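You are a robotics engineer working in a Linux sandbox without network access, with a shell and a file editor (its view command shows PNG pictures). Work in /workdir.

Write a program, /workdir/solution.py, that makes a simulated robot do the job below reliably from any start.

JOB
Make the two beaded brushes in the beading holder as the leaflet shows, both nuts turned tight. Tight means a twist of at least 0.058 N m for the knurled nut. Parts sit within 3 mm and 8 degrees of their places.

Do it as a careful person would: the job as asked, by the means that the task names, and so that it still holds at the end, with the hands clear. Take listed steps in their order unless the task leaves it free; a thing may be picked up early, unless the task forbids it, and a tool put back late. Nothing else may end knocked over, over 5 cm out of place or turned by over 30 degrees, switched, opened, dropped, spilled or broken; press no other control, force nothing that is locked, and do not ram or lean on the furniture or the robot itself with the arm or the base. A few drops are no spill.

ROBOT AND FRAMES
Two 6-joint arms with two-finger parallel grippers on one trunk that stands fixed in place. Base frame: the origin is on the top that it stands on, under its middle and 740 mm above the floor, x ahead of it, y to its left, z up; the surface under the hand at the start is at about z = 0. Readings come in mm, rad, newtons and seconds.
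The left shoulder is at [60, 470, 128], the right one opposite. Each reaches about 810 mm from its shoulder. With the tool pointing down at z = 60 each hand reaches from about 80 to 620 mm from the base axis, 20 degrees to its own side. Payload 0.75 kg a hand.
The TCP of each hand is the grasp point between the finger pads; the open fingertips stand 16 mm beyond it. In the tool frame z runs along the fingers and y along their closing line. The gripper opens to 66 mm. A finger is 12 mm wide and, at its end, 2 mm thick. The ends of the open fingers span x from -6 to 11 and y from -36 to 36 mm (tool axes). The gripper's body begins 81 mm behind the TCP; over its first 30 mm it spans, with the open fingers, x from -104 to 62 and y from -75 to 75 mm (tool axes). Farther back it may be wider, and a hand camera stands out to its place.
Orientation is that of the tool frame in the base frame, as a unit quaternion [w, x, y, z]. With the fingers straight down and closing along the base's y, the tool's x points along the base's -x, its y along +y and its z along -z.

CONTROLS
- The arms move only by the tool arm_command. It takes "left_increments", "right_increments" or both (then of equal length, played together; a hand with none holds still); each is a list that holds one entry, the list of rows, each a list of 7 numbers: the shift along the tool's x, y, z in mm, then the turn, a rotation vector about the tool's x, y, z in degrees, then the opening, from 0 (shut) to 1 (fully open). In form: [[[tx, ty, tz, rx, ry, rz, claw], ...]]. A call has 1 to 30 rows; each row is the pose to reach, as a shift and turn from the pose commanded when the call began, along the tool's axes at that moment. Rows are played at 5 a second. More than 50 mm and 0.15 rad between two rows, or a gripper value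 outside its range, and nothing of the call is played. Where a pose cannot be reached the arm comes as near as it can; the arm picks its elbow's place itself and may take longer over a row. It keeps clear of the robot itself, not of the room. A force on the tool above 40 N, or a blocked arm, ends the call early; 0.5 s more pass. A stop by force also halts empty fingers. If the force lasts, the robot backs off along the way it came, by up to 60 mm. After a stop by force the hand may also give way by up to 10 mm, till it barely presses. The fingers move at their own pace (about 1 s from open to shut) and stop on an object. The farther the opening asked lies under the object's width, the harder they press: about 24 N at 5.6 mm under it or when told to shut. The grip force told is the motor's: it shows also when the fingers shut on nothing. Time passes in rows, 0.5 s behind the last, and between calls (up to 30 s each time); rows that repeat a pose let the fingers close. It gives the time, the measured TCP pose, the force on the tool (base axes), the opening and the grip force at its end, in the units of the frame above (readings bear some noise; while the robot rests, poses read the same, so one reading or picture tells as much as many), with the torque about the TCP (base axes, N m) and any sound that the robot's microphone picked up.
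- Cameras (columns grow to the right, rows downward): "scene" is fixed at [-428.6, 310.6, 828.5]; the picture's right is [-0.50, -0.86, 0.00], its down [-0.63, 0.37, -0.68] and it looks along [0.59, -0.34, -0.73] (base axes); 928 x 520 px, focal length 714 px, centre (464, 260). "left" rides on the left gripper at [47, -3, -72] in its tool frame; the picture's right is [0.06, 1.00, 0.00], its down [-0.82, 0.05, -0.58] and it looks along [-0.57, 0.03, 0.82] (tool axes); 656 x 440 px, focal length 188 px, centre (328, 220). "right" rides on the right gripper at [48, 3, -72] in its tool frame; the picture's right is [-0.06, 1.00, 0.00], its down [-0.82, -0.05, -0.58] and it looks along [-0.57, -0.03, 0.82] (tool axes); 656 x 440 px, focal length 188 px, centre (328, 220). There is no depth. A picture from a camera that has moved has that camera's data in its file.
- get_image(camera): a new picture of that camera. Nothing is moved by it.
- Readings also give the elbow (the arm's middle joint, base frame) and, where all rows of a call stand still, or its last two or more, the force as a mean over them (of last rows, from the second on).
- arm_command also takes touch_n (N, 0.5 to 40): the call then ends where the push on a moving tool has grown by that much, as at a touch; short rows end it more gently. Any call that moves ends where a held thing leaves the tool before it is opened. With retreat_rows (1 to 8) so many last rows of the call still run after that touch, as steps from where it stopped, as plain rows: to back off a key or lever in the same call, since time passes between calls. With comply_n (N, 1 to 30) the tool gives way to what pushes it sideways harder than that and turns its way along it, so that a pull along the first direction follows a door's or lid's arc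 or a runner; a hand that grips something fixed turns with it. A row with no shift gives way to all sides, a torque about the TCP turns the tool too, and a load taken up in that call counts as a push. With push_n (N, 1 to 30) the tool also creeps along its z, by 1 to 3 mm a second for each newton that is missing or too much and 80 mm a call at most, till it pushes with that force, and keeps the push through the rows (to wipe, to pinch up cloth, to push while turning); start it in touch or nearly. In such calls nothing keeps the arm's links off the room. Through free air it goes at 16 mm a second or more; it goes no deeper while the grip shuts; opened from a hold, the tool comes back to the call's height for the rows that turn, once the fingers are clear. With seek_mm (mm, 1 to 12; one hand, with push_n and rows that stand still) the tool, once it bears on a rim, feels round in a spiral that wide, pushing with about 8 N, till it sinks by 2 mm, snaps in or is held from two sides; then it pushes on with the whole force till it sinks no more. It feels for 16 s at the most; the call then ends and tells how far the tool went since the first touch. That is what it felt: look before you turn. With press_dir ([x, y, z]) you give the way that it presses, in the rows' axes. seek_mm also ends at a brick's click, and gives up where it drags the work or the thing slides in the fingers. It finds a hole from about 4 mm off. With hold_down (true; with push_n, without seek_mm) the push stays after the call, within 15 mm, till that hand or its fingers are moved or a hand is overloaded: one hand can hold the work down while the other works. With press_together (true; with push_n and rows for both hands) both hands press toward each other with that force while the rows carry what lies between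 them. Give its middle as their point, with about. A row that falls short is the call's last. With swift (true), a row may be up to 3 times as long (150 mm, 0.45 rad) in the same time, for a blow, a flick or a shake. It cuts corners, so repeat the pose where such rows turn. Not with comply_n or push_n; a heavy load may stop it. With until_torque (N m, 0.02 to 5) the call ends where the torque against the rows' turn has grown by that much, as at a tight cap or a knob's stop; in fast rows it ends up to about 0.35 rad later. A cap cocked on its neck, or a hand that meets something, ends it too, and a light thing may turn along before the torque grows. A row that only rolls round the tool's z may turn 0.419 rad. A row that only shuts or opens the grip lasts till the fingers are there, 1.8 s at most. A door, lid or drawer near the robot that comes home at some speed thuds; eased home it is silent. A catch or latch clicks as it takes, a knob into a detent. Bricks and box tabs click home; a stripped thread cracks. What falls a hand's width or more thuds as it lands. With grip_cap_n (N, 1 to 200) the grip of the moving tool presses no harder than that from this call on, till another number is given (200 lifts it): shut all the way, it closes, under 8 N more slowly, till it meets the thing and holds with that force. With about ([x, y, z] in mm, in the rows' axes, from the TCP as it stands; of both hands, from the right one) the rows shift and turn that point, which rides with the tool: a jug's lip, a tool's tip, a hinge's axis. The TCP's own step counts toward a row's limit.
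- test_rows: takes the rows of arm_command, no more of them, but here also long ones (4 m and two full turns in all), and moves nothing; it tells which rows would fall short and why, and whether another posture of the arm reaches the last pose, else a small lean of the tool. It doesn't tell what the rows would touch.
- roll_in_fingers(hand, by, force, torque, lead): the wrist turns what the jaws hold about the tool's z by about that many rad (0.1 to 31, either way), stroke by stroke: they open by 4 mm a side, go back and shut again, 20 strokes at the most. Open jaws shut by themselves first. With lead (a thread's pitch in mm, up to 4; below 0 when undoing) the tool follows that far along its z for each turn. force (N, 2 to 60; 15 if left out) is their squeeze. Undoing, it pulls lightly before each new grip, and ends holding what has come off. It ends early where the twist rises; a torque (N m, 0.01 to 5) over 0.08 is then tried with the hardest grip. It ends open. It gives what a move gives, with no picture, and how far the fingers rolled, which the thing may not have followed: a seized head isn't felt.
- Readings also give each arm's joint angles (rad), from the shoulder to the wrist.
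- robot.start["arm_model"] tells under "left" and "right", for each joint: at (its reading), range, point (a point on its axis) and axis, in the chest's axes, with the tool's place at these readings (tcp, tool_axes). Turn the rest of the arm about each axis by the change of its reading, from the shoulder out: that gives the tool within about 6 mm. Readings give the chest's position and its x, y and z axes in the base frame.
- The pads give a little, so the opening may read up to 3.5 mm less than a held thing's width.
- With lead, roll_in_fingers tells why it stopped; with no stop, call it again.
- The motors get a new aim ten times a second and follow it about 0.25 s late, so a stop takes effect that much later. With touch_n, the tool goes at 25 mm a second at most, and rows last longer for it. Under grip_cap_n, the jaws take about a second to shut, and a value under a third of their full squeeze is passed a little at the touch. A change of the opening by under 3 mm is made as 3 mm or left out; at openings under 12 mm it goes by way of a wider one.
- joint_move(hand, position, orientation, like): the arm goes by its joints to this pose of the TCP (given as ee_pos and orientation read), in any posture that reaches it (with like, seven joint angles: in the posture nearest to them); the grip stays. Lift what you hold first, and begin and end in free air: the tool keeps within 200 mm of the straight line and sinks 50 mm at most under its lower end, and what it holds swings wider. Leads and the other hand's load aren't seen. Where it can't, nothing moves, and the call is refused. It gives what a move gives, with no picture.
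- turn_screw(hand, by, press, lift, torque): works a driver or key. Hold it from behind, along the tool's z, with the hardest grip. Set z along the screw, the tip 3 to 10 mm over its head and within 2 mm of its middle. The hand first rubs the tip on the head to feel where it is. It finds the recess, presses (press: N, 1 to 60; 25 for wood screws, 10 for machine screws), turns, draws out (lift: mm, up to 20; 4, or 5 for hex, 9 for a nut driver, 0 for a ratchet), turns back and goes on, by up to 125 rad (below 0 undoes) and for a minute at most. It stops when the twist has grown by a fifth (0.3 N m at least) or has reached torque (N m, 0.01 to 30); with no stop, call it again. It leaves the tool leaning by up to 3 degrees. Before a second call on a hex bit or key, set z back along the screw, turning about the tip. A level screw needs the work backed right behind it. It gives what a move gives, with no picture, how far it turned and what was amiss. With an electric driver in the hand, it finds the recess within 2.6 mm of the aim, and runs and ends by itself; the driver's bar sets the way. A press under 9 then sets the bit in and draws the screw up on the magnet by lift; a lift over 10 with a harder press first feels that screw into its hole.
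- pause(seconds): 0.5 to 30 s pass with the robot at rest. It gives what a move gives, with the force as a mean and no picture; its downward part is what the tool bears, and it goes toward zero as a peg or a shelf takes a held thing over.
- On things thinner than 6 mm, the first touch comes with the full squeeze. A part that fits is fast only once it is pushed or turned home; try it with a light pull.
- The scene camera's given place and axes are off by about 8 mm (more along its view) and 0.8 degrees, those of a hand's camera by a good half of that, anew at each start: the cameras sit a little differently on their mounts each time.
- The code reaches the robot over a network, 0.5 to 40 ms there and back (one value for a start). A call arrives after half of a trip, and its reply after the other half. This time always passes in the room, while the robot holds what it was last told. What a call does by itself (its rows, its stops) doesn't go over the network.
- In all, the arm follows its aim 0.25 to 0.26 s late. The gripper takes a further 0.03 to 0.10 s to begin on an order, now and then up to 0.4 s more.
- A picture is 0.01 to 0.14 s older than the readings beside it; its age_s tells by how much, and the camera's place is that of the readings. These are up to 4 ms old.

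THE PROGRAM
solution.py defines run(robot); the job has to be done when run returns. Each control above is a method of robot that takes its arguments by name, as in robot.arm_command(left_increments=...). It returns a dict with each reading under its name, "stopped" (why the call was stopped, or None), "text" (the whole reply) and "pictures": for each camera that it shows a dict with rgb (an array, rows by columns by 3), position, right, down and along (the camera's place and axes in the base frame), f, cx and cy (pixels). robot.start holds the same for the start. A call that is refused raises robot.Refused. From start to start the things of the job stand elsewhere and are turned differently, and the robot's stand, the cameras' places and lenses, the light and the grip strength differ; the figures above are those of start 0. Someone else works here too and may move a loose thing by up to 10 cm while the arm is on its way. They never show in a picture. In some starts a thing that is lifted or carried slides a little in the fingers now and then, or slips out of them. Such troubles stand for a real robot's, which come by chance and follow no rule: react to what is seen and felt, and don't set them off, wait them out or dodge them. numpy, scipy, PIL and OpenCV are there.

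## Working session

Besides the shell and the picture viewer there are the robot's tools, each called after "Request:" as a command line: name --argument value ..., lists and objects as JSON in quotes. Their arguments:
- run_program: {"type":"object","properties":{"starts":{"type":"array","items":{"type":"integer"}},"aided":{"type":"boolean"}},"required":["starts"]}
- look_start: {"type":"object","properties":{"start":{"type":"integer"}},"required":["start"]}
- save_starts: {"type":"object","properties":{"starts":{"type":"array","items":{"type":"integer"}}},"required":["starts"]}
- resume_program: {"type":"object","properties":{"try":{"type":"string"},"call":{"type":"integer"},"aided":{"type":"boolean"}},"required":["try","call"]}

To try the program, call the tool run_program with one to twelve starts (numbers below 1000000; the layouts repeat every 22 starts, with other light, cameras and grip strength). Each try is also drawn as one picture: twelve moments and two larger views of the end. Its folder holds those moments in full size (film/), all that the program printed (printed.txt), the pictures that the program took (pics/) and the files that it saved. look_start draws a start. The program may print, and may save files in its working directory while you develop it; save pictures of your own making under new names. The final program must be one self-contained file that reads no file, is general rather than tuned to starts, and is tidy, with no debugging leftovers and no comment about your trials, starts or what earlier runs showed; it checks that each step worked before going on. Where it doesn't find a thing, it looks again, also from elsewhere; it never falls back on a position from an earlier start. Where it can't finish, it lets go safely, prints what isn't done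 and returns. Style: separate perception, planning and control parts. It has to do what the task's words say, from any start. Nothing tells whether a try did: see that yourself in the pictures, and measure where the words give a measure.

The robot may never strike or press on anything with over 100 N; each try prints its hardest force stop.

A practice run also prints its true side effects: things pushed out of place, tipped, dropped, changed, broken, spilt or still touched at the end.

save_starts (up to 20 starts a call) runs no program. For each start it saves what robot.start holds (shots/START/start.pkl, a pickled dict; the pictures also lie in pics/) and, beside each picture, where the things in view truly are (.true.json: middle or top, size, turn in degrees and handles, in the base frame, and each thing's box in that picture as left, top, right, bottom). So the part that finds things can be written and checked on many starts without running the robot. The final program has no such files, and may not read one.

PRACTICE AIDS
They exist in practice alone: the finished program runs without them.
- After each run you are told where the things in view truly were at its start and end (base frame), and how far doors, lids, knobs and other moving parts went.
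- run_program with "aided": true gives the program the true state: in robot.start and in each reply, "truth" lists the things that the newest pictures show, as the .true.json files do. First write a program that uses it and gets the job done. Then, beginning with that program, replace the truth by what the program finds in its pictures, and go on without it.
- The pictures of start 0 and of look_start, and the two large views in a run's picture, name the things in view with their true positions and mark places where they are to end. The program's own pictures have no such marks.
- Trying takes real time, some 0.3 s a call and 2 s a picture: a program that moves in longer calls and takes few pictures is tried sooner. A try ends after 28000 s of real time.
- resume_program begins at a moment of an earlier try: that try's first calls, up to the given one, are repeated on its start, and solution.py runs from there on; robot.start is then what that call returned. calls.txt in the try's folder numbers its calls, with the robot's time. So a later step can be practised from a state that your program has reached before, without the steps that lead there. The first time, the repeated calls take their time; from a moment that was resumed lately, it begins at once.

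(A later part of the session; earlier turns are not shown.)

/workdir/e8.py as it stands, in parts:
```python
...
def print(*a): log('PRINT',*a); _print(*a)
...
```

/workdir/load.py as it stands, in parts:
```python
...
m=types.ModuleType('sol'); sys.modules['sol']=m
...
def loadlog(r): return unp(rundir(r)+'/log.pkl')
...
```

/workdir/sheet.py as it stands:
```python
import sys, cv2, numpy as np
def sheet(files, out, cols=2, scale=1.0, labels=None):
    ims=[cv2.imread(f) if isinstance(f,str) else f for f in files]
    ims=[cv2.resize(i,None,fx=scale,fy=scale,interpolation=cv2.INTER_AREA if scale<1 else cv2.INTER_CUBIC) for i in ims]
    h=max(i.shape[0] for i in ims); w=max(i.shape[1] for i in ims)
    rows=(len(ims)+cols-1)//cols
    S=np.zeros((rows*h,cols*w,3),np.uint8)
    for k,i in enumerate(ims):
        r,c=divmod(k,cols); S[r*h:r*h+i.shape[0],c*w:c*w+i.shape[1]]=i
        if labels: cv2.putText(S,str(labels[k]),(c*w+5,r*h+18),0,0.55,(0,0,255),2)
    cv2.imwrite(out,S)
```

```bash
cd /workdir && grep -n "STOPPED\|PRINT\|purple" runs/020_start3/log.txt | cut -c1-220 | head -60; ls runs | tail -8
```

```text
1:[45 70s] stock [('brown contour brush', [168.0, -323.0, 26.0], 0.78), ('pink blush brush', [168.0, -247.0, 26.0], 0.69), ('pink round bead', [246.0, -12.0, 9.0], 1.15), ('red round bead', [139.0, 225.0, 17.0], 1.03), (
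33:[110 168s] PRINT Trouble with the pink round bead: the right arm finds no way
99:[273 426s] inspect purple barrel bead [ 81. 334.   8.] -> purple barrel bead [ 80.6 333.2   8.4] q 0.57  true-est [-1.6  0.8 -0.4] yaw -43/44 tilt 90/90
100:[273 426s] == purple barrel bead left cost 59 None take [ 74.  326.2  13.3] yaw -133 slant 41 put [ 35.7 162.5  19.6] yaw -30 slant 49
101:[275 429s] again purple barrel bead [ 80.2 332.1   8.5] o 0.83 b 0.00  true-est [-1.2  1.9 -0.5] yaw -43/44 tilt 90/90 [-0.1 -0.5 -1.   0.1 -0.  -0. ]
102:[282 435s] STOPPED arm_command stopped in row 1 (left hand): the force on the tool passed its limit at 44 N (the readings are from after the stop); the commanded pose is now the measured one
103:[282 435s] PRINT Trouble with the purple barrel bead: stopped in row 1 (left hand): the force on the tool passed its limit at 44 N (the readings are from after the stop); the commanded pose is now the measured one
106:[293 453s] inspect purple barrel bead [ 83. 330.   8.] -> purple barrel bead [ 82.5 330.5   8.6] q 0.51  true-est [-1.5  0.5 -0.6] yaw -44/34 tilt 90/90
107:[293 453s] == purple barrel bead left cost 59 None take [ 76.2 323.3  13.5] yaw -131 slant 41 put [ 35.7 162.5  19.6] yaw -30 slant 49
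108:[295 455s] again purple barrel bead [ 82.3 329.8   8.5] o 0.78 b 0.00  true-est [-1.3  1.2 -0.5] yaw -44/45 tilt 90/90 [ 0.1 -0.4 -0.6  3.1 -0.   0. ]
109:[303 462s] STOPPED arm_command stopped in row 1 (left hand): the force on the tool passed its limit at 45 N (the readings are from after the stop); the commanded pose is now the measured one
110:[303 462s] PRINT Trouble with the purple barrel bead: stopped in row 1 (left hand): the force on the tool passed its limit at 45 N (the readings are from after the stop); the commanded pose is now the measured one
113:[314 480s] inspect purple barrel bead [ 83. 329.   8.] -> purple barrel bead [ 83.5 328.8   8.5] q 0.50  true-est [-1.5  1.2 -0.5] yaw -45/-43 tilt 90/90
114:[314 480s] == purple barrel bead left cost 59 None take [ 77.1 321.7  13.4] yaw -132 slant 41 put [ 35.7 162.5  19.6] yaw -30 slant 49
115:[316 482s] again purple barrel bead [ 83.8 328.6   8.5] o 0.87 b 0.00  true-est [-1.8  1.4 -0.5] yaw -45/-10 tilt 90/90 [-0.  -0.4 -0.   1.5 -0.  -0. ]
116:[323 488s] STOPPED arm_command stopped in row 1 (left hand): the force on the tool passed its limit at 46 N (the readings are from after the stop); the commanded pose is now the measured one
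117:[323 488s] PRINT Trouble with the purple barrel bead: stopped in row 1 (left hand): the force on the tool passed its limit at 46 N (the readings are from after the stop); the commanded pose is now the measured one
120:[334 506s] inspect purple barrel bead [ 84. 327.   8.] -> purple barrel bead [ 85.  328.1   8.5] q 0.51  true-est [-2.   0.9 -0.5] yaw -44/-5 tilt 90/90
121:[334 506s] == purple barrel bead left cost 59 None take [ 78.7 320.9  13.4] yaw -131 slant 41 put [ 35.7 162.5  19.6] yaw -30 slant 49
122:[336 509s] again purple barrel bead [ 85.1 327.7   8.5] o 0.80 b 0.00  true-est [-2.1  1.3 -0.5] yaw -44/40 tilt 90/90 [ 0.  -0.2 -0.2  2.2 -0.   0. ]
123:[343 515s] STOPPED arm_command stopped in row 1 (left hand): the force on the tool passed its limit at 49 N (the readings are from after the stop); the commanded pose is now the measured one
124:[343 515s] PRINT Trouble with the purple barrel bead: stopped in row 1 (left hand): the force on the tool passed its limit at 49 N (the readings are from after the stop); the commanded pose is now the measured one
127:[354 529s] inspect purple barrel bead [ 87. 325.   9.] -> purple barrel bead [ 87.9 326.8   8.5] q 0.69  true-est [-1.9  0.2 -0.5] yaw -45/-134 tilt 90/90
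128:[354 529s] == purple barrel bead left cost 59 None take [ 81.1 320.   13.5] yaw -135 slant 41 put [ 35.7 162.5  19.6] yaw -30 slant 49
129:[356 535s] again purple barrel bead [ 87.3 325.2   8.5] o 0.83 b 0.00  true-est [-1.3  1.8 -0.5] yaw -45/-164 tilt 90/90 [ 0.  -0.7 -1.6 -0.3 -0.   0. ]
130:[365 542s] STOPPED arm_command stopped in row 1 (left hand): the force on the tool passed its limit at 41 N (the readings are from after the stop); the commanded pose is now the measured one
131:[365 542s] PRINT Trouble with the purple barrel bead: stopped in row 1 (left hand): the force on the tool passed its limit at 41 N (the readings are from after the stop); the commanded pose is now the measured one
134:[376 556s] inspect purple barrel bead [ 89. 324.   8.] -> purple barrel bead [ 90.  325.1   8.5] q 0.71  true-est [-2.  -0.1 -0.5] yaw -45/49 tilt 90/90
135:[376 556s] == purple barrel bead left cost 61 None take [ 83.2 318.4  13.4] yaw -135 slant 41 put [ 35.7 162.5  19.6] yaw -30 slant 49
136:[378 562s] again purple barrel bead [ 89.4 323.2   8.5] o 0.79 b 0.00  true-est [-1.4  1.8 -0.5] yaw -45/48 tilt 90/90 [ 0.  -0.9 -1.8 -0.4 -0.   0. ]
141:[397 585s] inspect purple barrel bead [ 40. 160.  10.] -> purple barrel bead [ 41.6 162.5  10. ] q 1.14  true-est [-2.6  0.5 -0. ] yaw 119/0 tilt 0/0
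142:[397 585s] == purple barrel bead left cost 0 left take [ 44.4 165.4  20. ] yaw 45 slant 0 put [170.5  -4.4 136. ] yaw 60 slant 0
143:[399 587s] again purple barrel bead [ 41.7 162.8  10. ] o 0.81 b 1.00  true-est [-2.7  0.2 -0. ] yaw 119/-0 tilt 0/0 [ 0.1  0.3  0.  -0.   0.  -0. ]
149:[417 606s] mounted purple barrel bead [168.5  -6.9 127.1] o 0.79 b -1.00  true-est [-3.5 -1.1 -1.1] yaw 133/2 tilt 0/0 share 0.75  true-est [-3.5 -0.1  0. ] yaw 133/0 tilt 0/0
188:[517 777s] STOPPED arm_command stopped in row 22 (right hand): the torque grew by the amount asked; the commanded pose is now the measured one
193:[535 793s] after screwing [('pink b', [165.0, -7.0, 76.0], 92.0), ('pink r', [165.0, -7.0, 81.0], -60.0), ('gold d', [165.0, -8.0, 95.0], -150.0), ('white ', [165.0, -8.0, 108.0], 93.0), ('purple', [165.0, -8.0, 126.
222:[606 926s] STOPPED arm_command stopped in row 23 (right hand): the torque grew by the amount asked; the commanded pose is now the measured one
227:[621 940s] after screwing [('pink b', [165.0, -7.0, 76.0], 92.0), ('pink r', [165.0, -7.0, 81.0], -60.0), ('gold d', [165.0, -8.0, 95.0], -150.0), ('white ', [165.0, -8.0, 108.0], 93.0), ('purple', [165.0, -8.0, 126.
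228:[622 945s] PRINT Both brushes are made.
018_start4
018_start6
019_start4
019_start6
020_start3
020_start4
020_start6
020_start8
```

```bash
cd /workdir && cat load.py t9.py; cat src/40_paths.py; sed -n 270,290p runs/020_start3/calls.txt | cut -c1-250
```

```text
"""dev: exec the sources into one namespace"""
import glob, sys, types, pickle, json
m=types.ModuleType('sol'); sys.modules['sol']=m
for f in sorted(glob.glob('/workdir/src/*.py')): exec(compile(open(f).read(),f,'exec'),m.__dict__)
globals().update({k:v for k,v in m.__dict__.items() if not k.startswith('__')})
from sheet import sheet
np.set_printoptions(precision=2,suppress=True,linewidth=190)
class U(pickle.Unpickler):
    def find_class(s,mod,name):
        if mod.split('.')[0] not in('numpy','builtins','collections','scipy','copyreg') and name in m.__dict__: return m.__dict__[name]
        return super().find_class(mod,name)
def unp(f): return U(open(f,'rb')).load()
def truth0(s):
    th={}
    for f in glob.glob(f'/workdir/shots/{s}/pics/*.true.json'):
        for t in json.load(open(f))['things']: th[t['name'],tuple(t['centre'])]=t
    return list(th.values())
class U2(pickle.Unpickler):
    def persistent_load(s,p): return None if p[0]=='robot' else KINDS[p[1]] if p[0]=='kind' else m.__dict__[p[1]]
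def unp(f): return U2(open(f,'rb')).load()
def rundir(r):
    return r if '/' in r else sorted(glob.glob(f'/workdir/runs/*_start{r}' if r.isdigit() else f'/workdir/runs/{r}'))[-1]
def loadlog(r): return unp(rundir(r)+'/log.pkl')
import functools
@functools.cache
def picfiles(d):
    calls,notes=unp(d+'/log.pkl'); files=sorted((f for f in glob.glob(d+'/pics/*.png') if not f.split('/')[-1].startswith('000')),key=lambda f:int(f.split('/')[-1].split('_')[0]))
    hand=[f for f in files if 'scene' not in f]; V=[n for n in notes if n['kind']=='view']
    return {n['n']:f for n,f in zip(V[::-1],hand[::-1])} if len(hand)>=len(V) else {n['n']:f for n,f in zip(V,hand)}
def getview(r,nt,cal=None):
    rgb=cv2.imread(picfiles(rundir(r))[nt['n']])[:,:,::-1].copy()
    return View(rgb,187.7,np.array([327.5,219.5]),nt['pose'] if cal is None else cal.camera(nt['read']),nt['table'])
def crop(v,u,h=32,s=2,pts=(),gamma=1):
    x,y=np.int32(np.round(u)); im=cv2.resize(cv2.copyMakeBorder(v.rgb[:,:,::-1],200,200,200,200,0)[y+200-h:y+201+h,x+200-h:x+201+h],None,fx=s,fy=s,interpolation=cv2.INTER_CUBIC)
    if gamma!=1: im=np.uint8(255*(im/255)**gamma)
    for P,c in pts:
        for p in np.reshape(P,(-1,2)):
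            if np.isfinite(p).all(): cv2.circle(im,np.int32(((p-[x-h,y-h]+.5)*s-.5)*16),12,c,-1,cv2.LINE_AA,4)
    return im
from load import *
r=sys.argv[1]; calls,notes=loadlog(r); want=list(map(int,sys.argv[2:]))
V=[n for n in notes if n['kind']=='view']
print([n['n'] for n in V])
ims=[]
for n in V:
    if n['n'] in want or (want[0]<0 and n['n'] in [x['n'] for x in V[want[0]:]]):
        v=getview(r,n); ims.append(v.rgb[:,:,::-1].copy()); cv2.putText(ims[-1],str(n['n']),(10,30),0,1,(255,255,255),2)
sheet(ims,'v/a.png',3 if len(ims)>4 else 2)
# ======================================================================================================
# PLANNING: clearance and paths
# ======================================================================================================

def balls(xs, ys, zs, radius):
    """Rows of x, y, z and radius."""
    return grid(xs, ys, zs, radius)


def finger_balls():
    """One finger, with y counted from its gripping face at the tip."""
    profile = np.array([  # z, least x, most x, inner y, outer y
        (-81, -20, 20, 7, 28), (-60, -20, 20, 7, 28), (-40, -25, 30, 5, 27), (-20, -17, 20, 3, 19),
        (0, -7, 13, 1.5, 9), (16, -1, 10, 0, 2.6)], float).T
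    rows = []
    for z in (14.7, 10, 4, -4, -14, -26, -42, -62):
        low, high, inner, outer = (np.interp(z, profile[0], column) for column in profile[1:])
        radius = (outer - inner) / 2
        rows.append(balls(np.linspace(low + radius, high - radius, 3), inner + radius, z, radius))
    return np.vstack(rows)


NO_LOAD = np.zeros((0, 4))
FINGER_BALLS = finger_balls()
BODY_BALLS = np.vstack([
    balls((-22, -5, 12), np.linspace(-63, 63, 8), -87, 17),
    balls((-22, -3), (-12, 12), -117, 25),
    balls((-93, -68), (-10, 10), (-106, -127), 20),
    balls((33, 51), 0, -84, 17),
    balls(0, 0, (-150, -175, -200), 40)])


def hand_balls(opening):
    finger = FINGER_BALLS + (0, opening / 2, 0, 0)
    return np.vstack([finger, finger * (1, -1, 1, 1), BODY_BALLS])


def link_balls(chain, elbow, wrist):
    """Places and radii of balls that fill the upper arm and the forearm."""
    along = np.linspace(0, 1, 7)[:, None]
    upper = chain.shoulder + (elbow - chain.shoulder)[..., None, :] * along[3:]
    fore = elbow[..., None, :] + (wrist - elbow)[..., None, :] * along[1:-1]
    return np.concatenate([upper, fore], axis=-2), np.r_[[58.0] * 4, [42.0] * 5]


def arm_solids(chain, joints):
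    """An arm as an obstacle to the other."""
    elbow, wrist, tool = chain.frames(joints)
    return [cylinder("arm", chain.shoulder, elbow, 65), cylinder("arm", elbow, wrist, 50),
            Solid("arm", tool @ shift(0, 0, -110), (40, 40, 128)), Solid("arm", tool @ shift(-22, 0, -105), (86, 76, 36)),
            Solid("arm", tool @ shift(0, 0, -40), (30, 62, 56))]


@dataclass
class Space:
    """The room that one arm has, with this opening and with a load given as balls in the tool frame."""
    chain: Chain
    solids: list
    opening: float
    load: np.ndarray = field(default_factory=NO_LOAD.copy)

    def ball_gaps(self, joints):
        """For each posture, the gaps of all balls to all solids and, last, to the table; in portions."""
        shape = np.vstack([hand_balls(self.opening), self.load])
        for part in np.array_split(np.nan_to_num(joints).reshape(-1, 6), joints.size // 600 + 1):
            elbow, wrist, tool = self.chain.frames(part)
            links, link_radii = link_balls(self.chain, elbow, wrist)
            points = np.concatenate([carry(tool, shape[:, :3]), links], axis=-2)
            apart = np.concatenate([distances(self.solids, points), points[..., Z:]], axis=-1)
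            yield apart - np.r_[shape[:, 3], link_radii][:, None]

    def gaps(self, joints):
        """For each posture, the least gap to each solid and to the table."""
        return np.concatenate([gaps.min(axis=-2) for gaps in self.ball_gaps(joints)]).reshape(joints.shape[:-1] + (-1,))

    def split_gaps(self, joints, floor):
        """The least gap, without and with those of the fingers' ends to whatever lies no higher than a
        floor. In the former the fingers' ends, which are placed finely, count as farther off."""
        supports = np.array([top_of(solid) < floor + 0.5 for solid in self.solids] + [True])
        ends = np.nonzero(hand_balls(self.opening)[:, Z] > -20)[0]
        rows = []
        for gaps in self.ball_gaps(joints):
            least = gaps.min(axis=(1, 2))
            gaps[:, ends[:, None], supports] = np.inf
            gaps[:, ends] *= 2.5
            rows.append((gaps.min(axis=(1, 2)), least))
        return [np.concatenate(column).reshape(joints.shape[:-1]) for column in zip(*rows)]

    def clearance(self, joints):
        """The least gap to anything; far below zero for a posture that the arm can't take."""
        return np.where(self.chain.ease(joints) < 0, -999.0, self.gaps(joints).min(axis=-1))


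JOINT_LEVERS = np.array([450.0, 450.0, 380.0, 280.0, 280.0, 220.0])
UNSEEN_HEIGHT = 20.0


def between(first, second, spacing=14.0):
    """Postures from one to another, straight through the joints' space."""
    return np.linspace(first, second, int(length((second - first) * JOINT_LEVERS) / spacing) + 2)


def straight(chain, first, second, spacing=4.0):
    """Postures that take the tool along a straight line."""
    spin = gap(first, second)[3:]
    count = int(max(length(place(second) - place(first)), 200 * length(spin)) / spacing) + 2
    poses = first @ nudge(np.linspace(np.zeros(6), np.r_[0, 0, 0, spin], count))
    poses[:, :3, 3] = np.linspace(place(first), place(second), count)
    return chain.solve(poses)


def detours(chain, start, goal):
    """Postures above and beside the direct way, through which a path may lead."""
    direct = chain.tool(np.linspace(start, goal, 5))
    inward = unit((chain.shoulder - place(direct)) * (1, 1, 0))
    poses = [shift(*(inward * pull + UP * lift).T) @ direct for lift, pull in grid((0, 45, 110, 190), (-70, 0, 70, 160))]
    postures = chain.solve(np.concatenate(poses))
    spun = [np.c_[postures[:, :5], np.full(len(postures), end[5])] for end in (start, goal)]
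    return np.vstack([postures] + spun)


def plan_path(space, start, goal, margin=22.0):
    """A short path that keeps the margin, also over unseen things on the table, but for its ends where
    these have less; None if there is none."""
    ends = np.array([start, goal])
    end_gaps = space.gaps(ends)
    margins = np.r_[np.full(len(space.solids), margin), margin + UNSEEN_HEIGHT]

    def is_free(postures):
        from_ends = length((postures[:, None] - ends) * JOINT_LEVERS)[..., None]
        needed = np.minimum(margins, (end_gaps - 1.5 + 0.06 * from_ends).min(axis=1))
        return np.all(space.gaps(postures) >= needed, axis=-1)

    if is_free(between(start, goal)).all():
        return ends
    nodes = detours(space.chain, start, goal)
    nodes = nodes[space.chain.ease(nodes) > 0]
    nodes = np.vstack([ends, nodes[is_free(nodes)]])
    costs = length((nodes[:, None] - nodes) * JOINT_LEVERS) + 40
    costs[0, 1] = costs[1, 0] = 0
    checked = set()
    for _ in range(400):
        _, previous = dijkstra(costs, indices=1, return_predecessors=True)
        if previous[0] < 0:
            break
        route = [0]
        while route[-1] != 1:
            route.append(previous[route[-1]])
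        for a, b in set(zip(route, route[1:])) - checked:
            postures = between(nodes[a], nodes[b])
            free = is_free(postures)
            if not free.all():
                worst = postures[~free][np.sum(~free) // 2]
                costs[passes_near(nodes, worst, 12.0)] = 0
                costs[a, b] = costs[b, a] = 0
                break
            checked.add((a, b))
        else:
            return nodes[route]
    return None


def passes_near(nodes, posture, distance):
    """Which straight ways between two nodes come this near to a posture."""
    offsets = (nodes - posture) * JOINT_LEVERS
    products = offsets @ offsets.T
    own = np.diag(products)
    spans = own[:, None] + own - 2 * products + 1e-6
    along = np.clip((own[:, None] - products) / spans, 0, 1)
    return own[:, None] - 2 * along * (own[:, None] - products) + along ** 2 * spans < distance ** 2


def tool_down(position, yaw, tilt=0.0):
    """A pose of the tool that points down. Its camera looks toward the heading yaw; a tilt above zero
    swings the fingers that way too, and the body back over the camera's side."""
    position = np.asarray(position, float)
    return on_table(position[..., X], position[..., Y], yaw, position[..., Z]) @ turn(Y, np.pi - tilt)
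270 421.0 s arm_command
271 421.0 s get_image
272 426.2 s arm_command
273 426.2 s get_image
274 429.0 s arm_command
275 429.0 s get_image
276 429.1 s test_rows
277 430.4 s arm_command
278 431.8 s arm_command
279 432.5 s arm_command
280 433.3 s arm_command
281 434.1 s arm_command
282 434.9 s arm_command
283 435.7 s arm_command
284 438.4 s arm_command
285 439.2 s joint_move
286 441.1 s arm_command
287 441.1 s get_image
288 443.0 s arm_command
289 443.0 s get_image
290 447.9 s arm_command
```

```bash
cd /workdir && cat > t16.py <<'E'
from load import *
r=sys.argv[1]; a,b=map(int,sys.argv[2:4]); calls,notes=loadlog(r)
F={n['n']:n for n in notes if n['kind']=='follow'}
for i in range(a,b+1):
    name,k,o=calls[i]
    if name in('get_image','test_rows'): print(i,name); continue
    h=next((x for x in('left','right') if x+'_increments' in k or k.get('hand')==x),'left')
    rows=k.get(h+'_increments',[[[0]*7]])[0]
    print(i,name,len(rows),np.round(rows[-1],1),'pos',o[h+'_ee_pos'],'F',o[h+'_wrist_force'],'w',o[h+'_grip_width'],'miss',F[i]['miss'].round(1) if i in F else '',o['stopped'] and 'STOP')
E
python t16.py 020_start3 274 285; python t9.py 020_start3 273 275 >/dev/null
```

```text
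274 arm_command 9 [ 47.6   4.8  31.5  18.6   4.9 -20.3   0.6] pos [77.2, 321.9, 58.2] F [-1.3, -1.5, 4.1] w 38.9 miss [ 0.4 -0.4 -0.2] None
275 get_image
276 test_rows
277 arm_command 4 [-20.5  -0.9  21.8  -0.4   0.    0.4   0.5] pos [77.9, 320.1, 28.1] F [-1.2, -1.2, 3.0] w 31.0 miss [-1.   0.  -0.3] None
278 arm_command 4 [-8.8 -2.2  8.3 -0.2 -0.1  0.5  0.5] pos [76.7, 320.5, 17.3] F [-1.8, -3.4, 15.8] w 30.6 miss [ 0.1 -0.5 -1.7] None
279 arm_command 1 [ 0.   0.1  0.9  0.5 -0.1  0.1  0.5] pos [76.6, 320.5, 17.2] F [-6.9, -3.7, 20.6] w 30.6 miss [ 0.1 -0.5 -1.6] None
280 arm_command 1 [-2.4  1.2 -0.6  0.  -0.5 -0.   0.5] pos [76.6, 320.5, 17.2] F [-5.6, 2.9, 24.5] w 30.6 miss [ 0.1 -0.5 -1.6] None
281 arm_command 1 [ 0.2 -0.5  2.   0.1  0.   0.1  0.5] pos [76.6, 320.5, 17.2] F [-9.3, 0.7, 32.7] w 30.6 miss [ 0.1 -0.5 -1.6] None
282 arm_command 1 [ 0. -0. -0.  0.  0.  0.  0.] pos [78.2, 319.4, 17.3] F [-2.1, 2.3, 5.6] w 18.7 miss  STOP
283 arm_command 1 [-0.   0.   0.   0.   0.   0.   0.4] pos [78.2, 319.6, 17.5] F [-0.8, 0.5, 1.6] w 25.9 miss  None
284 arm_command 11 [ 70.   10.4 -78.7   0.3  -1.1  -1.4   0.4] pos [80.3, 320.1, 118.8] F [0.0, 0.1, -5.2] w 25.9 miss [-1.1  0.9 -0.4] None
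285 joint_move 1 [0 0 0 0 0 0 0] pos [81.4, 320.4, 118.7] F [-0.7, -0.5, -5.0] w 25.9 miss  None
```

View /workdir/v/a.png

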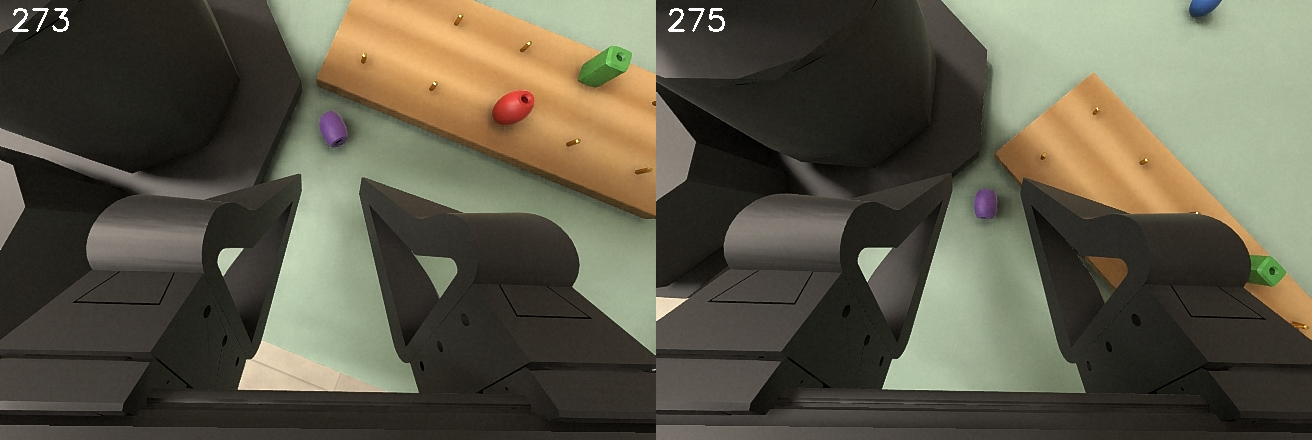

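```bash
cd /workdir && cat > t17.py <<'E'
from load import *
for r in sys.argv[1:]:
    calls,notes=loadlog(r); last={}
    print(r)
    for i,(name,k,o) in enumerate(calls):
        for t in o.get('truth') or []:
            if t['name'] in('pink blush brush','brown contour brush','white cube bead','teal cube bead') and t['centre'][2]>70 and t['centre'][2]<115:
                y=(t['yaw']+45)%90-45
                if last.get(t['name'],[(0,99)])[-1][1]!=y: last.setdefault(t['name'],[]).append((i,y))
    for k,v in last.items(): print('  ',k[:6],' '.join(f'{i}:{y:.0f}' for i,y in v))
E
python t17.py 020_start3 020_start4 020_start6 020_start8; for s in 4 6 8; do echo == $s; grep "twists\|PRINT\|STOPPED" runs/020_start$s/log.txt | cut -c1-170; done
```

```text
020_start3
   pink b 67:4 68:0 464:-1 465:0 484:-12 485:-10 489:-12 493:-11 494:-12 495:-11 503:-12 504:-11 508:-10 516:-11 517:-9 526:-8 527:-11 528:-12 529:-13 531:-14 532:1 533:2
   brown  93:4 436:3 558:4 559:3 578:-13 579:-12 591:-11 596:-12 602:0 606:-10 611:-3 612:-7 613:-12 614:-13 618:1 619:0
   teal c 158:0 436:-1 558:7 559:6 578:-10 579:-9 591:-8 596:-9 602:3 606:-7 611:0 612:-4 613:-9 614:-10 618:4 619:3
   white  224:3 464:1 465:2 484:-10 485:-8 488:-9 489:-10 493:-9 494:-10 495:-9 503:-11 504:-9 516:-10 517:-8 526:-7 527:-10 528:-11 529:-12 531:-13 532:2 533:3
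020_start4
   pink b 66:4 120:1 311:-3 312:-2 330:1 331:-12 355:-13 356:-12 359:-11 360:-12 368:-10 369:-5 373:6 374:1 375:-3 376:-8 377:-12 378:-14 380:1 381:0
   brown  85:0 93:4 94:5 193:4 238:3 239:2 403:0 424:-11 429:-12 430:-8 434:-11 440:-10 441:-12 442:-11 445:-13 446:-12 451:-9 457:-13 460:1
   teal c 147:-2 193:-4 239:-5 403:-7 424:-18 429:-19 430:-17 434:-20 441:-22 442:-21 445:-22 450:-21 451:-19 457:-23 460:-9
   white  214:1 311:-11 312:-10 330:-8 331:-22 332:-21 336:-22 338:-21 346:-22 359:-21 360:-22 368:-20 369:-15 373:-4 374:-9 375:-13 376:-18 377:-22 378:-24 380:-9 381:-10
020_start6
   pink b 65:5 212:4 320:7 341:-12 342:-11 346:-12 355:-7 360:-6 361:-12 362:-11 377:-12 384:-13 385:-14 387:1
   brown  96:4 98:5 147:4 148:3 410:2 411:4 433:-13 434:-12 456:-11 457:-10 464:-12 469:-11 470:-10 471:-8 478:1 479:-4 480:-8 481:-13 483:-14 485:1 486:2
   teal c 139:25 147:1 148:2 191:1 410:3 411:4 433:-12 446:-11 456:-10 464:-12 470:-10 471:-9 478:0 479:-4 480:-8 481:-13 482:-14 485:1
   white  212:-2 320:1 341:-18 342:-19 346:-20 355:-15 360:-16 361:-21 376:-20 377:-22 384:-23 385:-24 387:-9
020_start8
   pink b 83:4 144:3 332:5 335:6 337:5 338:6 340:7 342:6 360:10 361:-11 362:-7 366:-11 372:-10 377:-12 386:-11 390:-13 391:-9 400:-13 402:-14 403:1
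   brown  115:4 166:5 429:4 430:2 448:0 449:-11 454:-12 461:-11 466:-12 467:-10 474:-11 475:-12 476:-11 480:-8 481:-7 488:-6 489:-11 490:-13 492:-8 493:-13 494:-14 497:1 498:0
   teal c 166:0 429:-2 430:-5 448:-6 449:-18 450:-17 453:-18 460:-19 461:-18 466:-19 467:-18 475:-20 476:-19 479:-20 480:-17 481:-15 489:-20 490:-22 492:-17 493:-21 494:-23 497:-8 498:-9
   white  233:-3 280:-4 332:0 341:2 342:1 360:4 361:-16 362:-13 366:-17 377:-19 386:-18 390:-20 391:-16 400:-20 401:-21 403:-6
== 4
[325 448s] twists 0.011278021078250404 [0.04, -0.01, -0.0, -0.02, 0.01, 0.04, 0.02, 0.04]
[369 536s] STOPPED arm_command stopped in row 23 (right hand): the torque grew by the amount asked; the commanded pose is now the measured one
[379 545s] twists True [0.02, 0.04, 0.0, 0.02, 0.19, 0.2]
[416 598s] twists 0.011362762530929769 [0.01, 0.01, -0.0, -0.01, 0.04, 0.02, -0.02, 0.04]
[451 684s] STOPPED arm_command stopped in row 22 (right hand): the torque grew by the amount asked; the commanded pose is now the measured one
[459 692s] twists True [0.09, 0.14, 0.13]
[464 701s] PRINT Both brushes are made.
== 6
[333 482s] twists 0.02095733997391883 [0.04, 0.03, -0.0, 0.03, 0.03, 0.02, 0.01, 0.03]
[377 581s] STOPPED arm_command stopped in row 23 (right hand): the torque grew by the amount asked; the commanded pose is now the measured one
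[386 590s] twists True [0.1, 0.14, 0.21]
[424 644s] twists 0.01858466764313013 [-0.0, 0.02, 0.02, 0.01, 0.01, 0.05, -0.01, 0.03]
[470 742s] STOPPED arm_command stopped in row 23 (right hand): the torque grew by the amount asked; the commanded pose is now the measured one
[484 755s] twists True [0.02, 0.01, 0.04, 0.12, 0.17, 0.16]
[489 763s] PRINT Both brushes are made.
== 8
[355 524s] twists 0.015885745312956147 [0.03, 0.02, 0.04, 0.01, 0.0, 0.04, 0.0, -0.0]
[390 601s] STOPPED arm_command stopped in row 23 (right hand): the torque grew by the amount asked; the commanded pose is now the measured one
[402 612s] twists True [0.08, 0.12, 0.18]
[443 676s] twists 0.029764853868648366 [0.02, 0.03, 0.03, 0.03, 0.03, 0.02, 0.04, 0.03]
[480 754s] STOPPED arm_command stopped in row 23 (right hand): the torque grew by the amount asked; the commanded pose is now the measured one
[496 768s] twists True [0.03, 0.09, 0.03, 0.06, 0.08, 0.13, 0.17, 0.17]
[501 776s] PRINT Both brushes are made.
```

```bash
cd /workdir && cat > t18.py <<'E'
from load import *
r=sys.argv[1]; nm=sys.argv[2]; a,b=map(int,sys.argv[3:5]); calls,notes=loadlog(r)
for i in range(a,b+1):
    name,k,o=calls[i]
    h=next((x for x in('left','right') if x+'_increments' in k or k.get('hand')==x or k.get('camera')==x),'left')
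    rows=k.get(h+'_increments',[[[0]*7]])[0]
    print(i,name[:5],h[0],len(rows),np.round(rows[-1],1).tolist() if name=='arm_command' else '','w',o.get(h+'_grip_width'),[(t['name'][:6],[round(c) for c in t['centre']],t['yaw'],t['tilt']) for t in o.get('truth') or [] if any(t['name'].startswith(x) for x in nm.split(','))])
E
python t18.py 020_start4 "pink b" 52 70; python t18.py 020_start4 "brown" 76 95;  python t18.py 020_start4 "white,pink b" 306 314; python t18.py 020_start6 "white,pink b" 318 342
```

```text
52 arm_c r 4 [-6.3, -0.9, 9.9, 0.0, 0.1, 0.2, 0.3] w 18.1 [('pink b', [172, -247, 26], -90.0, 90)]
53 arm_c r 1 [0.4, 3.8, -12.3, -1.0, -1.8, -0.6, 0.3] w 18.1 [('pink b', [172, -247, 26], -90.0, 90)]
54 arm_c r 1 [1.9, -1.5, 3.1, -0.2, 0.2, -0.0, 0.3] w 18.1 [('pink b', [172, -247, 26], -90.0, 90)]
55 arm_c r 1 [-3.1, 0.3, 5.0, 0.6, 1.4, 0.5, 0.3] w 18.1 [('pink b', [172, -247, 26], -90.0, 90)]
56 arm_c r 1 [0.0, 0.0, 0.0, 0.0, 0.0, 0.0, 0.0] w 2.3 [('pink b', [173, -247, 26], -90.0, 90)]
57 get_i r 1  w None [('pink b', [173, -247, 26], -90.0, 90)]
58 arm_c r 5 [24.2, 2.7, -43.8, -0.5, -1.3, -0.7, 0.0] w 2.3 [('pink b', [171, -247, 68], -90.0, 90)]
59 get_i r 1  w None [('pink b', [171, -247, 68], -90.0, 90)]
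60 arm_c r 19 [56.3, 88.1, -75.3, -18.1, 10.4, -86.3, 0.0] w 2.3 [('pink b', [164, -178, 165], -1.0, 69)]
61 arm_c r 19 [-151.2, 2.7, 15.4, -16.8, -9.5, -91.1, 0.0] w 2.3 [('pink b', [165, -8, 156], 94.0, 0)]
62 get_i r 1  w None [('pink b', [165, -8, 156], 94.0, 0)]
63 arm_c r 4 [17.4, 2.3, 6.1, 0.3, -0.1, 0.9, 0.0] w 2.3 [('pink b', [165, -9, 141], 94.0, 0)]
64 arm_c r 1 [-3.4, -1.3, -0.6, -0.2, -0.0, -0.3, 0.0] w 2.3 [('pink b', [165, -9, 141], 94.0, 0)]
65 arm_c r 1 [0.3, -0.6, -0.3, -0.0, -0.1, -0.0, 0.0] w 2.3 [('pink b', [165, -8, 141], 94.0, 0)]
66 arm_c r 10 [30.3, 2.7, 16.4, -0.1, -0.2, 0.6, 0.0] w 2.3 [('pink b', [166, -7, 111], 94.0, 0)]
67 arm_c r 6 [33.2, 1.6, 17.1, 0.1, -0.0, 0.0, 0.0] w 2.3 [('pink b', [166, -7, 76], 94.0, 1)]
68 arm_c r 1 [0.0, 0.0, 0.0, 0.0, 0.0, 0.0, 0.3] w 19.3 [('pink b', [166, -7, 76], 94.0, 0)]
69 arm_c r 7 [-101.2, -2.1, -52.0, 1.1, 2.0, -2.9, 0.3] w 19.3 [('pink b', [166, -7, 76], 94.0, 0)]
70 get_i r 1  w None [('pink b', [166, -7, 76], 94.0, 0)]
76 arm_c r 8 [89.1, 108.1, 131.7, -6.0, 31.6, 19.7, 0.3] w 19.3 [('brown ', [172, -323, 26], -90.0, 90)]
77 get_i r 1  w None [('brown ', [172, -323, 26], -90.0, 90)]
78 arm_c r 6 [-19.9, 27.6, 20.2, 9.5, -2.9, -18.3, 0.4] w 26.2 [('brown ', [172, -323, 26], -90.0, 90)]
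79 get_i r 1  w None [('brown ', [172, -323, 26], -90.0, 90)]
80 test_ r 1  w None [('brown ', [172, -323, 26], -90.0, 90)]
81 arm_c r 4 [-9.4, -3.6, 31.7, 0.1, 0.8, 0.5, 0.3] w 18.3 [('brown ', [172, -323, 26], -90.0, 90)]
82 arm_c r 4 [-6.6, -1.7, 10.1, -0.2, -0.1, 0.4, 0.3] w 18.3 [('brown ', [172, -323, 26], -90.0, 90)]
83 arm_c r 1 [0.0, 0.0, 0.0, 0.0, 0.0, 0.0, 0.0] w 2.3 [('brown ', [172, -322, 26], -90.0, 90)]
84 get_i r 1  w None [('brown ', [172, -322, 26], -90.0, 90)]
85 arm_c r 5 [20.7, 4.2, -48.3, -0.6, -1.9, -0.8, 0.0] w 2.3 [('brown ', [173, -322, 71], -90.0, 90)]
86 get_i r 1  w None [('brown ', [173, -322, 71], -90.0, 90)]
87 arm_c r 14 [-8.1, 113.1, -65.3, 30.6, -53.5, 2.9, 0.0] w 2.3 [('brown ', [220, -218, 122], -90.0, 41)]
88 arm_c r 13 [24.2, 85.0, -105.6, -18.9, -32.7, 16.4, 0.0] w 2.3 [('brown ', [163, -93, 155], -86.0, 1)]
89 get_i r 1  w None [('brown ', [163, -93, 155], -86.0, 1)]
90 arm_c r 4 [11.3, 0.4, 8.0, 0.2, -0.2, 0.1, 0.0] w 2.3 [('brown ', [163, -93, 140], -86.0, 1)]
91 arm_c r 1 [-11.0, 1.4, -5.9, -0.5, -0.0, 1.9, 0.0] w 2.3 [('brown ', [164, -91, 143], -87.0, 0)]
92 arm_c r 10 [34.9, -0.5, 17.7, 0.1, -0.3, -2.0, 0.0] w 2.3 [('brown ', [164, -93, 115], -87.0, 0)]
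93 arm_c r 6 [32.4, 1.2, 18.7, 0.2, -0.0, 0.1, 0.0] w 2.7 [('brown ', [164, -92, 77], -86.0, 0)]
94 arm_c r 1 [0.0, 0.0, 0.0, 0.0, 0.0, 0.0, 0.3] w 19.7 [('brown ', [164, -92, 76], -85.0, 0)]
95 arm_c r 7 [-85.8, -6.3, -46.6, -0.5, 1.3, 2.0, 0.3] w 19.7 [('brown ', [164, -92, 76], -85.0, 0)]
306 arm_c r 5 [-5.1, 2.8, 0.5, 0.5, 1.0, 0.2, 0.0] w 16.6 [('pink b', [165, -8, 76], 91.0, 0), ('white ', [165, -8, 108], 1.0, 0)]
307 arm_c r 1 [3.5, -2.1, 13.9, -0.8, -1.3, 0.1, 0.0] w 16.6 [('pink b', [165, -8, 76], 91.0, 0), ('white ', [165, -8, 108], 1.0, 0)]
308 arm_c r 1 [-2.4, 3.4, 5.6, -0.5, -1.1, 0.4, 0.0] w 16.6 [('pink b', [165, -8, 76], 91.0, 0), ('white ', [165, -8, 108], 1.0, 0)]
309 arm_c r 1 [2.1, -1.5, -3.6, 0.3, 0.5, -0.5, 0.0] w 16.6 [('pink b', [165, -8, 76], 91.0, 0), ('white ', [165, -8, 108], 1.0, 0)]
310 arm_c r 1 [-2.4, 0.8, -17.0, 1.2, 2.0, 0.4, 0.0] w 16.6 [('pink b', [165, -8, 76], 91.0, 0), ('white ', [165, -8, 108], 1.0, 0)]
311 arm_c r 6 [1.2, 0.3, 32.6, -1.2, -1.9, -0.3, 0.0] w 15.8 [('pink b', [165, -7, 75], 87.0, 0), ('white ', [164, -7, 108], -11.0, 0)]
312 arm_c r 22 [0.0, 0.0, 0.0, 0.0, 0.0, 308.4, 0.0] w 15.8 [('pink b', [165, -8, 76], 88.0, 1), ('white ', [165, -8, 108], -10.0, 1)]
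313 arm_c r 1 [0.0, 0.0, 0.0, 0.0, 0.0, 0.0, 0.4] w 26.7 [('pink b', [165, -8, 76], 88.0, 0), ('white ', [165, -8, 108], -10.0, 0)]
314 arm_c r 4 [0.4, -0.1, -37.3, -0.1, 0.2, -0.7, 0.4] w 26.7 [('pink b', [165, -8, 76], 88.0, 0), ('white ', [165, -8, 108], -10.0, 0)]
318 arm_c r 1 [1.6, 0.6, 0.0, 0.4, 0.1, -0.0, 0.0] w 16.5 [('pink b', [165, -8, 76], 94.0, 0), ('white ', [165, -8, 108], 178.0, 0)]
319 arm_c r 6 [-1.1, 0.3, 23.8, -0.7, -1.1, -0.0, 0.0] w 16.5 [('pink b', [165, -7, 76], 94.0, 0), ('white ', [165, -7, 108], 178.0, 0)]
320 arm_c r 22 [-0.0, 0.0, 0.0, 0.0, -0.0, 304.6, 0.0] w 15.7 [('pink b', [165, -8, 76], 97.0, 1), ('white ', [165, -8, 108], -179.0, 1)]
321 arm_c r 1 [0.0, 0.0, 0.0, 0.0, 0.0, 0.0, 0.4] w 26.7 [('pink b', [165, -8, 76], 97.0, 0), ('white ', [165, -7, 108], -179.0, 0)]
322 arm_c r 4 [2.0, 1.0, -38.8, -0.7, 0.2, -0.9, 0.4] w 26.7 [('pink b', [165, -8, 76], 97.0, 0), ('white ', [165, -7, 108], -179.0, 0)]
323 get_i r 1  w None [('pink b', [165, -8, 76], 97.0, 0), ('white ', [165, -7, 108], -179.0, 0)]
324 arm_c r 14 [0.1, 1.8, -48.1, 0.2, 0.3, -78.1, 0.4] w 26.7 [('pink b', [165, -8, 76], 97.0, 0), ('white ', [165, -7, 108], -179.0, 0)]
325 arm_c r 14 [-0.1, -4.6, 28.2, -1.3, -1.1, -78.2, 0.4] w 26.7 [('pink b', [165, -8, 76], 97.0, 0), ('white ', [165, -7, 108], -179.0, 0)]
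326 arm_c r 1 [0.0, 0.0, 0.0, 0.0, 0.0, 4.6, 0.4] w 26.7 [('pink b', [165, -8, 76], 97.0, 0), ('white ', [165, -7, 108], -179.0, 0)]
327 arm_c r 1 [0.0, 0.0, 0.0, 0.0, -0.0, 4.6, 0.4] w 26.7 [('pink b', [165, -8, 76], 97.0, 0), ('white ', [165, -7, 108], -179.0, 0)]
328 arm_c r 1 [0.0, 0.0, 0.0, 0.0, -0.0, 4.6, 0.4] w 26.7 [('pink b', [165, -8, 76], 97.0, 0), ('white ', [165, -7, 108], -179.0, 0)]
329 arm_c r 1 [0.0, 0.0, 0.0, 0.0, 0.0, 4.6, 0.4] w 26.7 [('pink b', [165, -8, 76], 97.0, 0), ('white ', [165, -7, 108], -179.0, 0)]
330 arm_c r 1 [0.0, 0.0, 0.0, 0.0, 0.0, 4.6, 0.4] w 26.7 [('pink b', [165, -8, 76], 97.0, 0), ('white ', [165, -7, 108], -179.0, 0)]
331 arm_c r 1 [0.0, 0.0, 0.0, 0.0, -0.0, 4.6, 0.4] w 26.7 [('pink b', [165, -8, 76], 97.0, 0), ('white ', [165, -7, 108], -179.0, 0)]
332 arm_c r 1 [0.0, 0.0, 0.0, 0.0, 0.0, 4.6, 0.4] w 26.7 [('pink b', [165, -8, 76], 97.0, 0), ('white ', [165, -7, 108], -179.0, 0)]
333 arm_c r 1 [0.0, 0.0, 0.0, 0.0, 0.0, 4.6, 0.4] w 26.7 [('pink b', [165, -8, 76], 97.0, 0), ('white ', [165, -7, 108], -179.0, 0)]
334 arm_c r 6 [1.7, 1.6, 58.6, 1.7, 1.3, -0.0, 0.4] w 26.7 [('pink b', [165, -8, 76], 97.0, 0), ('white ', [165, -7, 108], -179.0, 0)]
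335 arm_c r 1 [0.0, 0.0, 0.0, 0.0, 0.0, 0.0, 0.4] w 26.7 [('pink b', [165, -8, 76], 97.0, 0), ('white ', [165, -7, 108], -179.0, 0)]
336 arm_c r 9 [0.0, 0.0, 0.0, -0.0, 0.0, -194.3, 0.4] w 26.7 [('pink b', [165, -8, 76], 97.0, 0), ('white ', [165, -7, 108], -179.0, 0)]
337 arm_c r 1 [2.0, 1.2, -11.6, 0.9, 1.1, -0.0, 0.4] w 26.7 [('pink b', [165, -8, 76], 97.0, 0), ('white ', [165, -7, 108], -179.0, 0)]
338 arm_c r 1 [0.1, -3.1, -1.3, -0.1, 0.4, 0.3, 0.4] w 26.7 [('pink b', [165, -8, 76], 97.0, 0), ('white ', [165, -7, 108], -179.0, 0)]
339 arm_c r 1 [-1.6, 4.2, 4.5, -0.3, -0.7, -0.1, 0.4] w 26.7 [('pink b', [165, -8, 76], 97.0, 0), ('white ', [165, -7, 108], -179.0, 0)]
340 arm_c r 1 [0.0, 0.0, 0.0, 0.0, 0.0, 0.0, 0.0] w 15.7 [('pink b', [165, -8, 76], 97.0, 1), ('white ', [166, -8, 108], -179.0, 1)]
341 arm_c r 23 [0.0, 0.0, 0.0, 0.0, -0.0, 315.1, 0.0] w 15.7 [('pink b', [165, -9, 77], 78.0, 0), ('white ', [165, -9, 109], 162.0, 0)]
342 arm_c r 1 [-0.0, 0.0, 0.0, 0.0, 0.0, 0.0, 0.4] w 27.5 [('pink b', [165, -8, 76], 79.0, 0), ('white ', [165, -8, 108], 161.0, 0)]
```

```bash
cd /workdir && sed -n 22,50p runs/020_start3/log.txt | cut -c1-200; cat > t19.py <<'E'
from load import *
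# force at the end of follows, in free air
for r in sys.argv[1:]:
    calls,notes=loadlog(r)
    F=[(n['n'],n['hand'],n['miss'],n['learn'],n['rows']) for n in notes if n['kind']=='follow']
    A=np.array([[calls[i][2][h+'_wrist_force'][2],m[2],l,calls[i][2][h+'_ee_pos'][2],i] for i,h,m,l,rows in F])
    B=A[A[:,2]>0]; print(r,np.percentile(B[:,0],[0,1,5,50,95,99,100]),[(int(i),f,round(m,1),z) for f,m,l,z,i in A.tolist() if f>9])
E
python t19.py 020_start3 020_start4 020_start6 020_start8
```

```text
[91 144s] held [-0.4  0.3  1.8 -0.6  1.   0.3] o 0.46 b 0.00 w 2.2 blind:  true-est [-4.7 -0.2  0.8] yaw -87/0 tilt 0/0
[93 148s]   glide 135.5 miss [ 0.   0.7 -0.2]
[94 150s]   glide 98.0 miss [ 0.1 -0.1  0.3]
[97 153s] mounted None share 0.0  true-est [-3.7 -1.1 -0.1] yaw -86/0 tilt 0/0
[99 158s] mounted brown contour brush [168.3 -93.1  66.3] o 0.36 b 0.00  true-est [-3.3  0.1  1.2] yaw -86/11 tilt 0/0 share 0.9  true-est [-3.7 -1.1 -0.1] yaw -86/0 tilt 0/0
[99 158s] CHECKPOINT left1 call 99
[101 161s] inspect pink round bead [246. -12.   9.] -> pink round bead [246.6 -11.1   9. ] q 1.17  true-est [-3.6 -0.9 -0. ] yaw -48/0 tilt 0/0
[101 161s] == pink round bead right cost 3 left take [251.5 -12.4  18.5] yaw -15 slant 6 put [173.5  -7.9  90.5] yaw 0 slant 6
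[103 163s] again pink round bead [246.4 -11.3   9. ] o 0.85 b 1.00  true-est [-3.4 -0.7 -0. ] yaw -48/-0 tilt 0/0 [-0.2 -0.2  0.  -0.  -0.  -0. ]
[107 167s] grip 0.0 19.1
[110 168s] held [ 0.1  0.3 -0.1  0.4  0.8  0. ] o 0.83 b 1.00 w 19.1 blind:  true-est [-2.8 -0.1  0.2] yaw -48/0 tilt 0/0
[110 168s] PRINT Trouble with the pink round bead: the right arm finds no way
[111 170s]   glide 90.6 miss [-0.2 -0.2 -0.5]
[113 172s] held [ 0.3  0.2 -0.5  0.3 -1.6  0. ] o 0.65 b 1.00 w 19.1 blind:  true-est [-4.  -0.2  0.8] yaw -78/-30 tilt 0/0
[115 175s]   glide 18.1 miss [0.5 0.1 0.3]
[119 180s] inspect pink round bead [ 300. -140.    9.] -> pink round bead [ 299.2 -139.9    9. ] q 1.16  true-est [-4.2 -0.1 -0. ] yaw -78/-0 tilt 0/0
[119 180s] == pink round bead right cost 0 left take [ 299.2 -135.9   19. ] yaw 90 slant 0 put [167.4  -4.   91. ] yaw 105 slant 0
[121 184s] again pink round bead [ 298.7 -140.     9. ] o 0.83 b 1.00  true-est [-3.7  0.  -0. ] yaw -78/0 tilt 0/0 [-0.5 -0.1 -0.  -0.  -0.   0. ]
[126 189s] grip 0.0 18.7
[129 191s] held [-0.2  0.2  1.5  0.1  1.9 -0. ] o 0.81 b 1.00 w 18.7 blind:  true-est [-3.8  0.4 -0.8] yaw -77/0 tilt 0/0
[131 194s] held [-0.3  0.2  1.9  0.1  3.1 -0. ] o 0.78 b 1.00 w 18.7 blind:  true-est [-4.6  0.9 -1.9] yaw -62/15 tilt 1/0
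[134 198s]   glide 153.0 miss [-0.4 -0.1  0.1]
[135 200s]   glide 90.9 miss [-0.2 -0.2 -1.2]
[138 204s] mounted pink round bead [168.7  -7.9  81.8] o 0.52 b 0.67  true-est [-3.7 -0.1 -0.8] yaw -62/1 tilt 0/0 share 0.76  true-est [-3.5 -0.1  0. ] yaw -62/0 tilt 0/0
[138 204s] CHECKPOINT right1 call 138
[141 211s] inspect teal cube bead [253. 122.   8.] -> teal cube bead [252.7 121.9   7.9] q 1.03  true-est [-2.7 -0.9  0.1] yaw -90/-0 tilt 0/0
[141 211s] == teal cube bead right cost 9 right take [252.7 121.3  19.9] yaw 90 slant 22 put [168.7 -92.4  92. ] yaw 90 slant 22
[144 220s] again teal cube bead [252.5 121.8   7.9] o 0.70 b 1.00  true-est [-2.5 -0.8  0.1] yaw -90/0 tilt 0/0 [-0.2 -0.1 -0.  -0.  -0.   0. ]
[149 225s] grip 0.0 14.8
020_start3 [-6.4  -5.93 -5.15  0.9  24.57 32.75 37.  ] [(135, 11.6, -1.2, 90.8), (215, 9.5, 0.2, 18.5), (250, 10.6, -0.4, 18.7), (278, 15.8, -1.7, 17.3), (279, 20.6, -1.6, 17.2), (280, 24.5, -1.6, 17.2), (281, 32.7, -1.6, 17.2), (299, 19.5, -1.7, 17.4), (300, 24.3, -1.6, 17.3), (301, 27.0, -1.6, 17.3), (302, 30.6, -1.6, 17.3), (319, 22.9, -1.4, 17.1), (320, 26.7, -1.4, 17.1), (321, 32.3, -1.4, 17.1), (322, 37.0, -1.3, 17.0), (339, 21.4, -1.6, 17.3), (340, 25.3, -1.5, 17.2), (341, 29.0, -1.5, 17.2), (342, 33.9, -1.5, 17.2), (361, 22.2, -1.5, 17.3), (362, 24.8, -1.5, 17.3), (363, 28.4, -1.5, 17.3), (364, 32.1, -1.4, 17.2), (381, 20.8, -1.6, 17.4), (382, 23.8, -1.6, 17.4), (383, 29.4, -1.6, 17.4), (384, 32.9, -1.5, 17.3), (393, 9.2, -0.3, 25.7), (424, 14.4, -0.6, 14.2), (464, 10.1, -3.1, 156.4), (558, 15.6, -2.8, 156.4)]
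020_start4 [-6.2  -5.69 -5.07 -0.1   3.9   4.59  6.4 ] [(311, 15.7, -3.6, 160.1), (402, 11.5, -2.4, 158.9)]
020_start6 [-5.7  -5.48 -4.9  -0.5   3.7   4.18  6.1 ] [(319, 12.0, -2.5, 155.5), (410, 13.9, -3.5, 156.4)]
020_start8 [-6.1  -5.78 -5.1  -0.1   4.    4.38  4.7 ] [(332, 14.5, -4.1, 157.8), (341, 13.2, -3.8, 157.4), (429, 14.1, -3.2, 156.8)]
```

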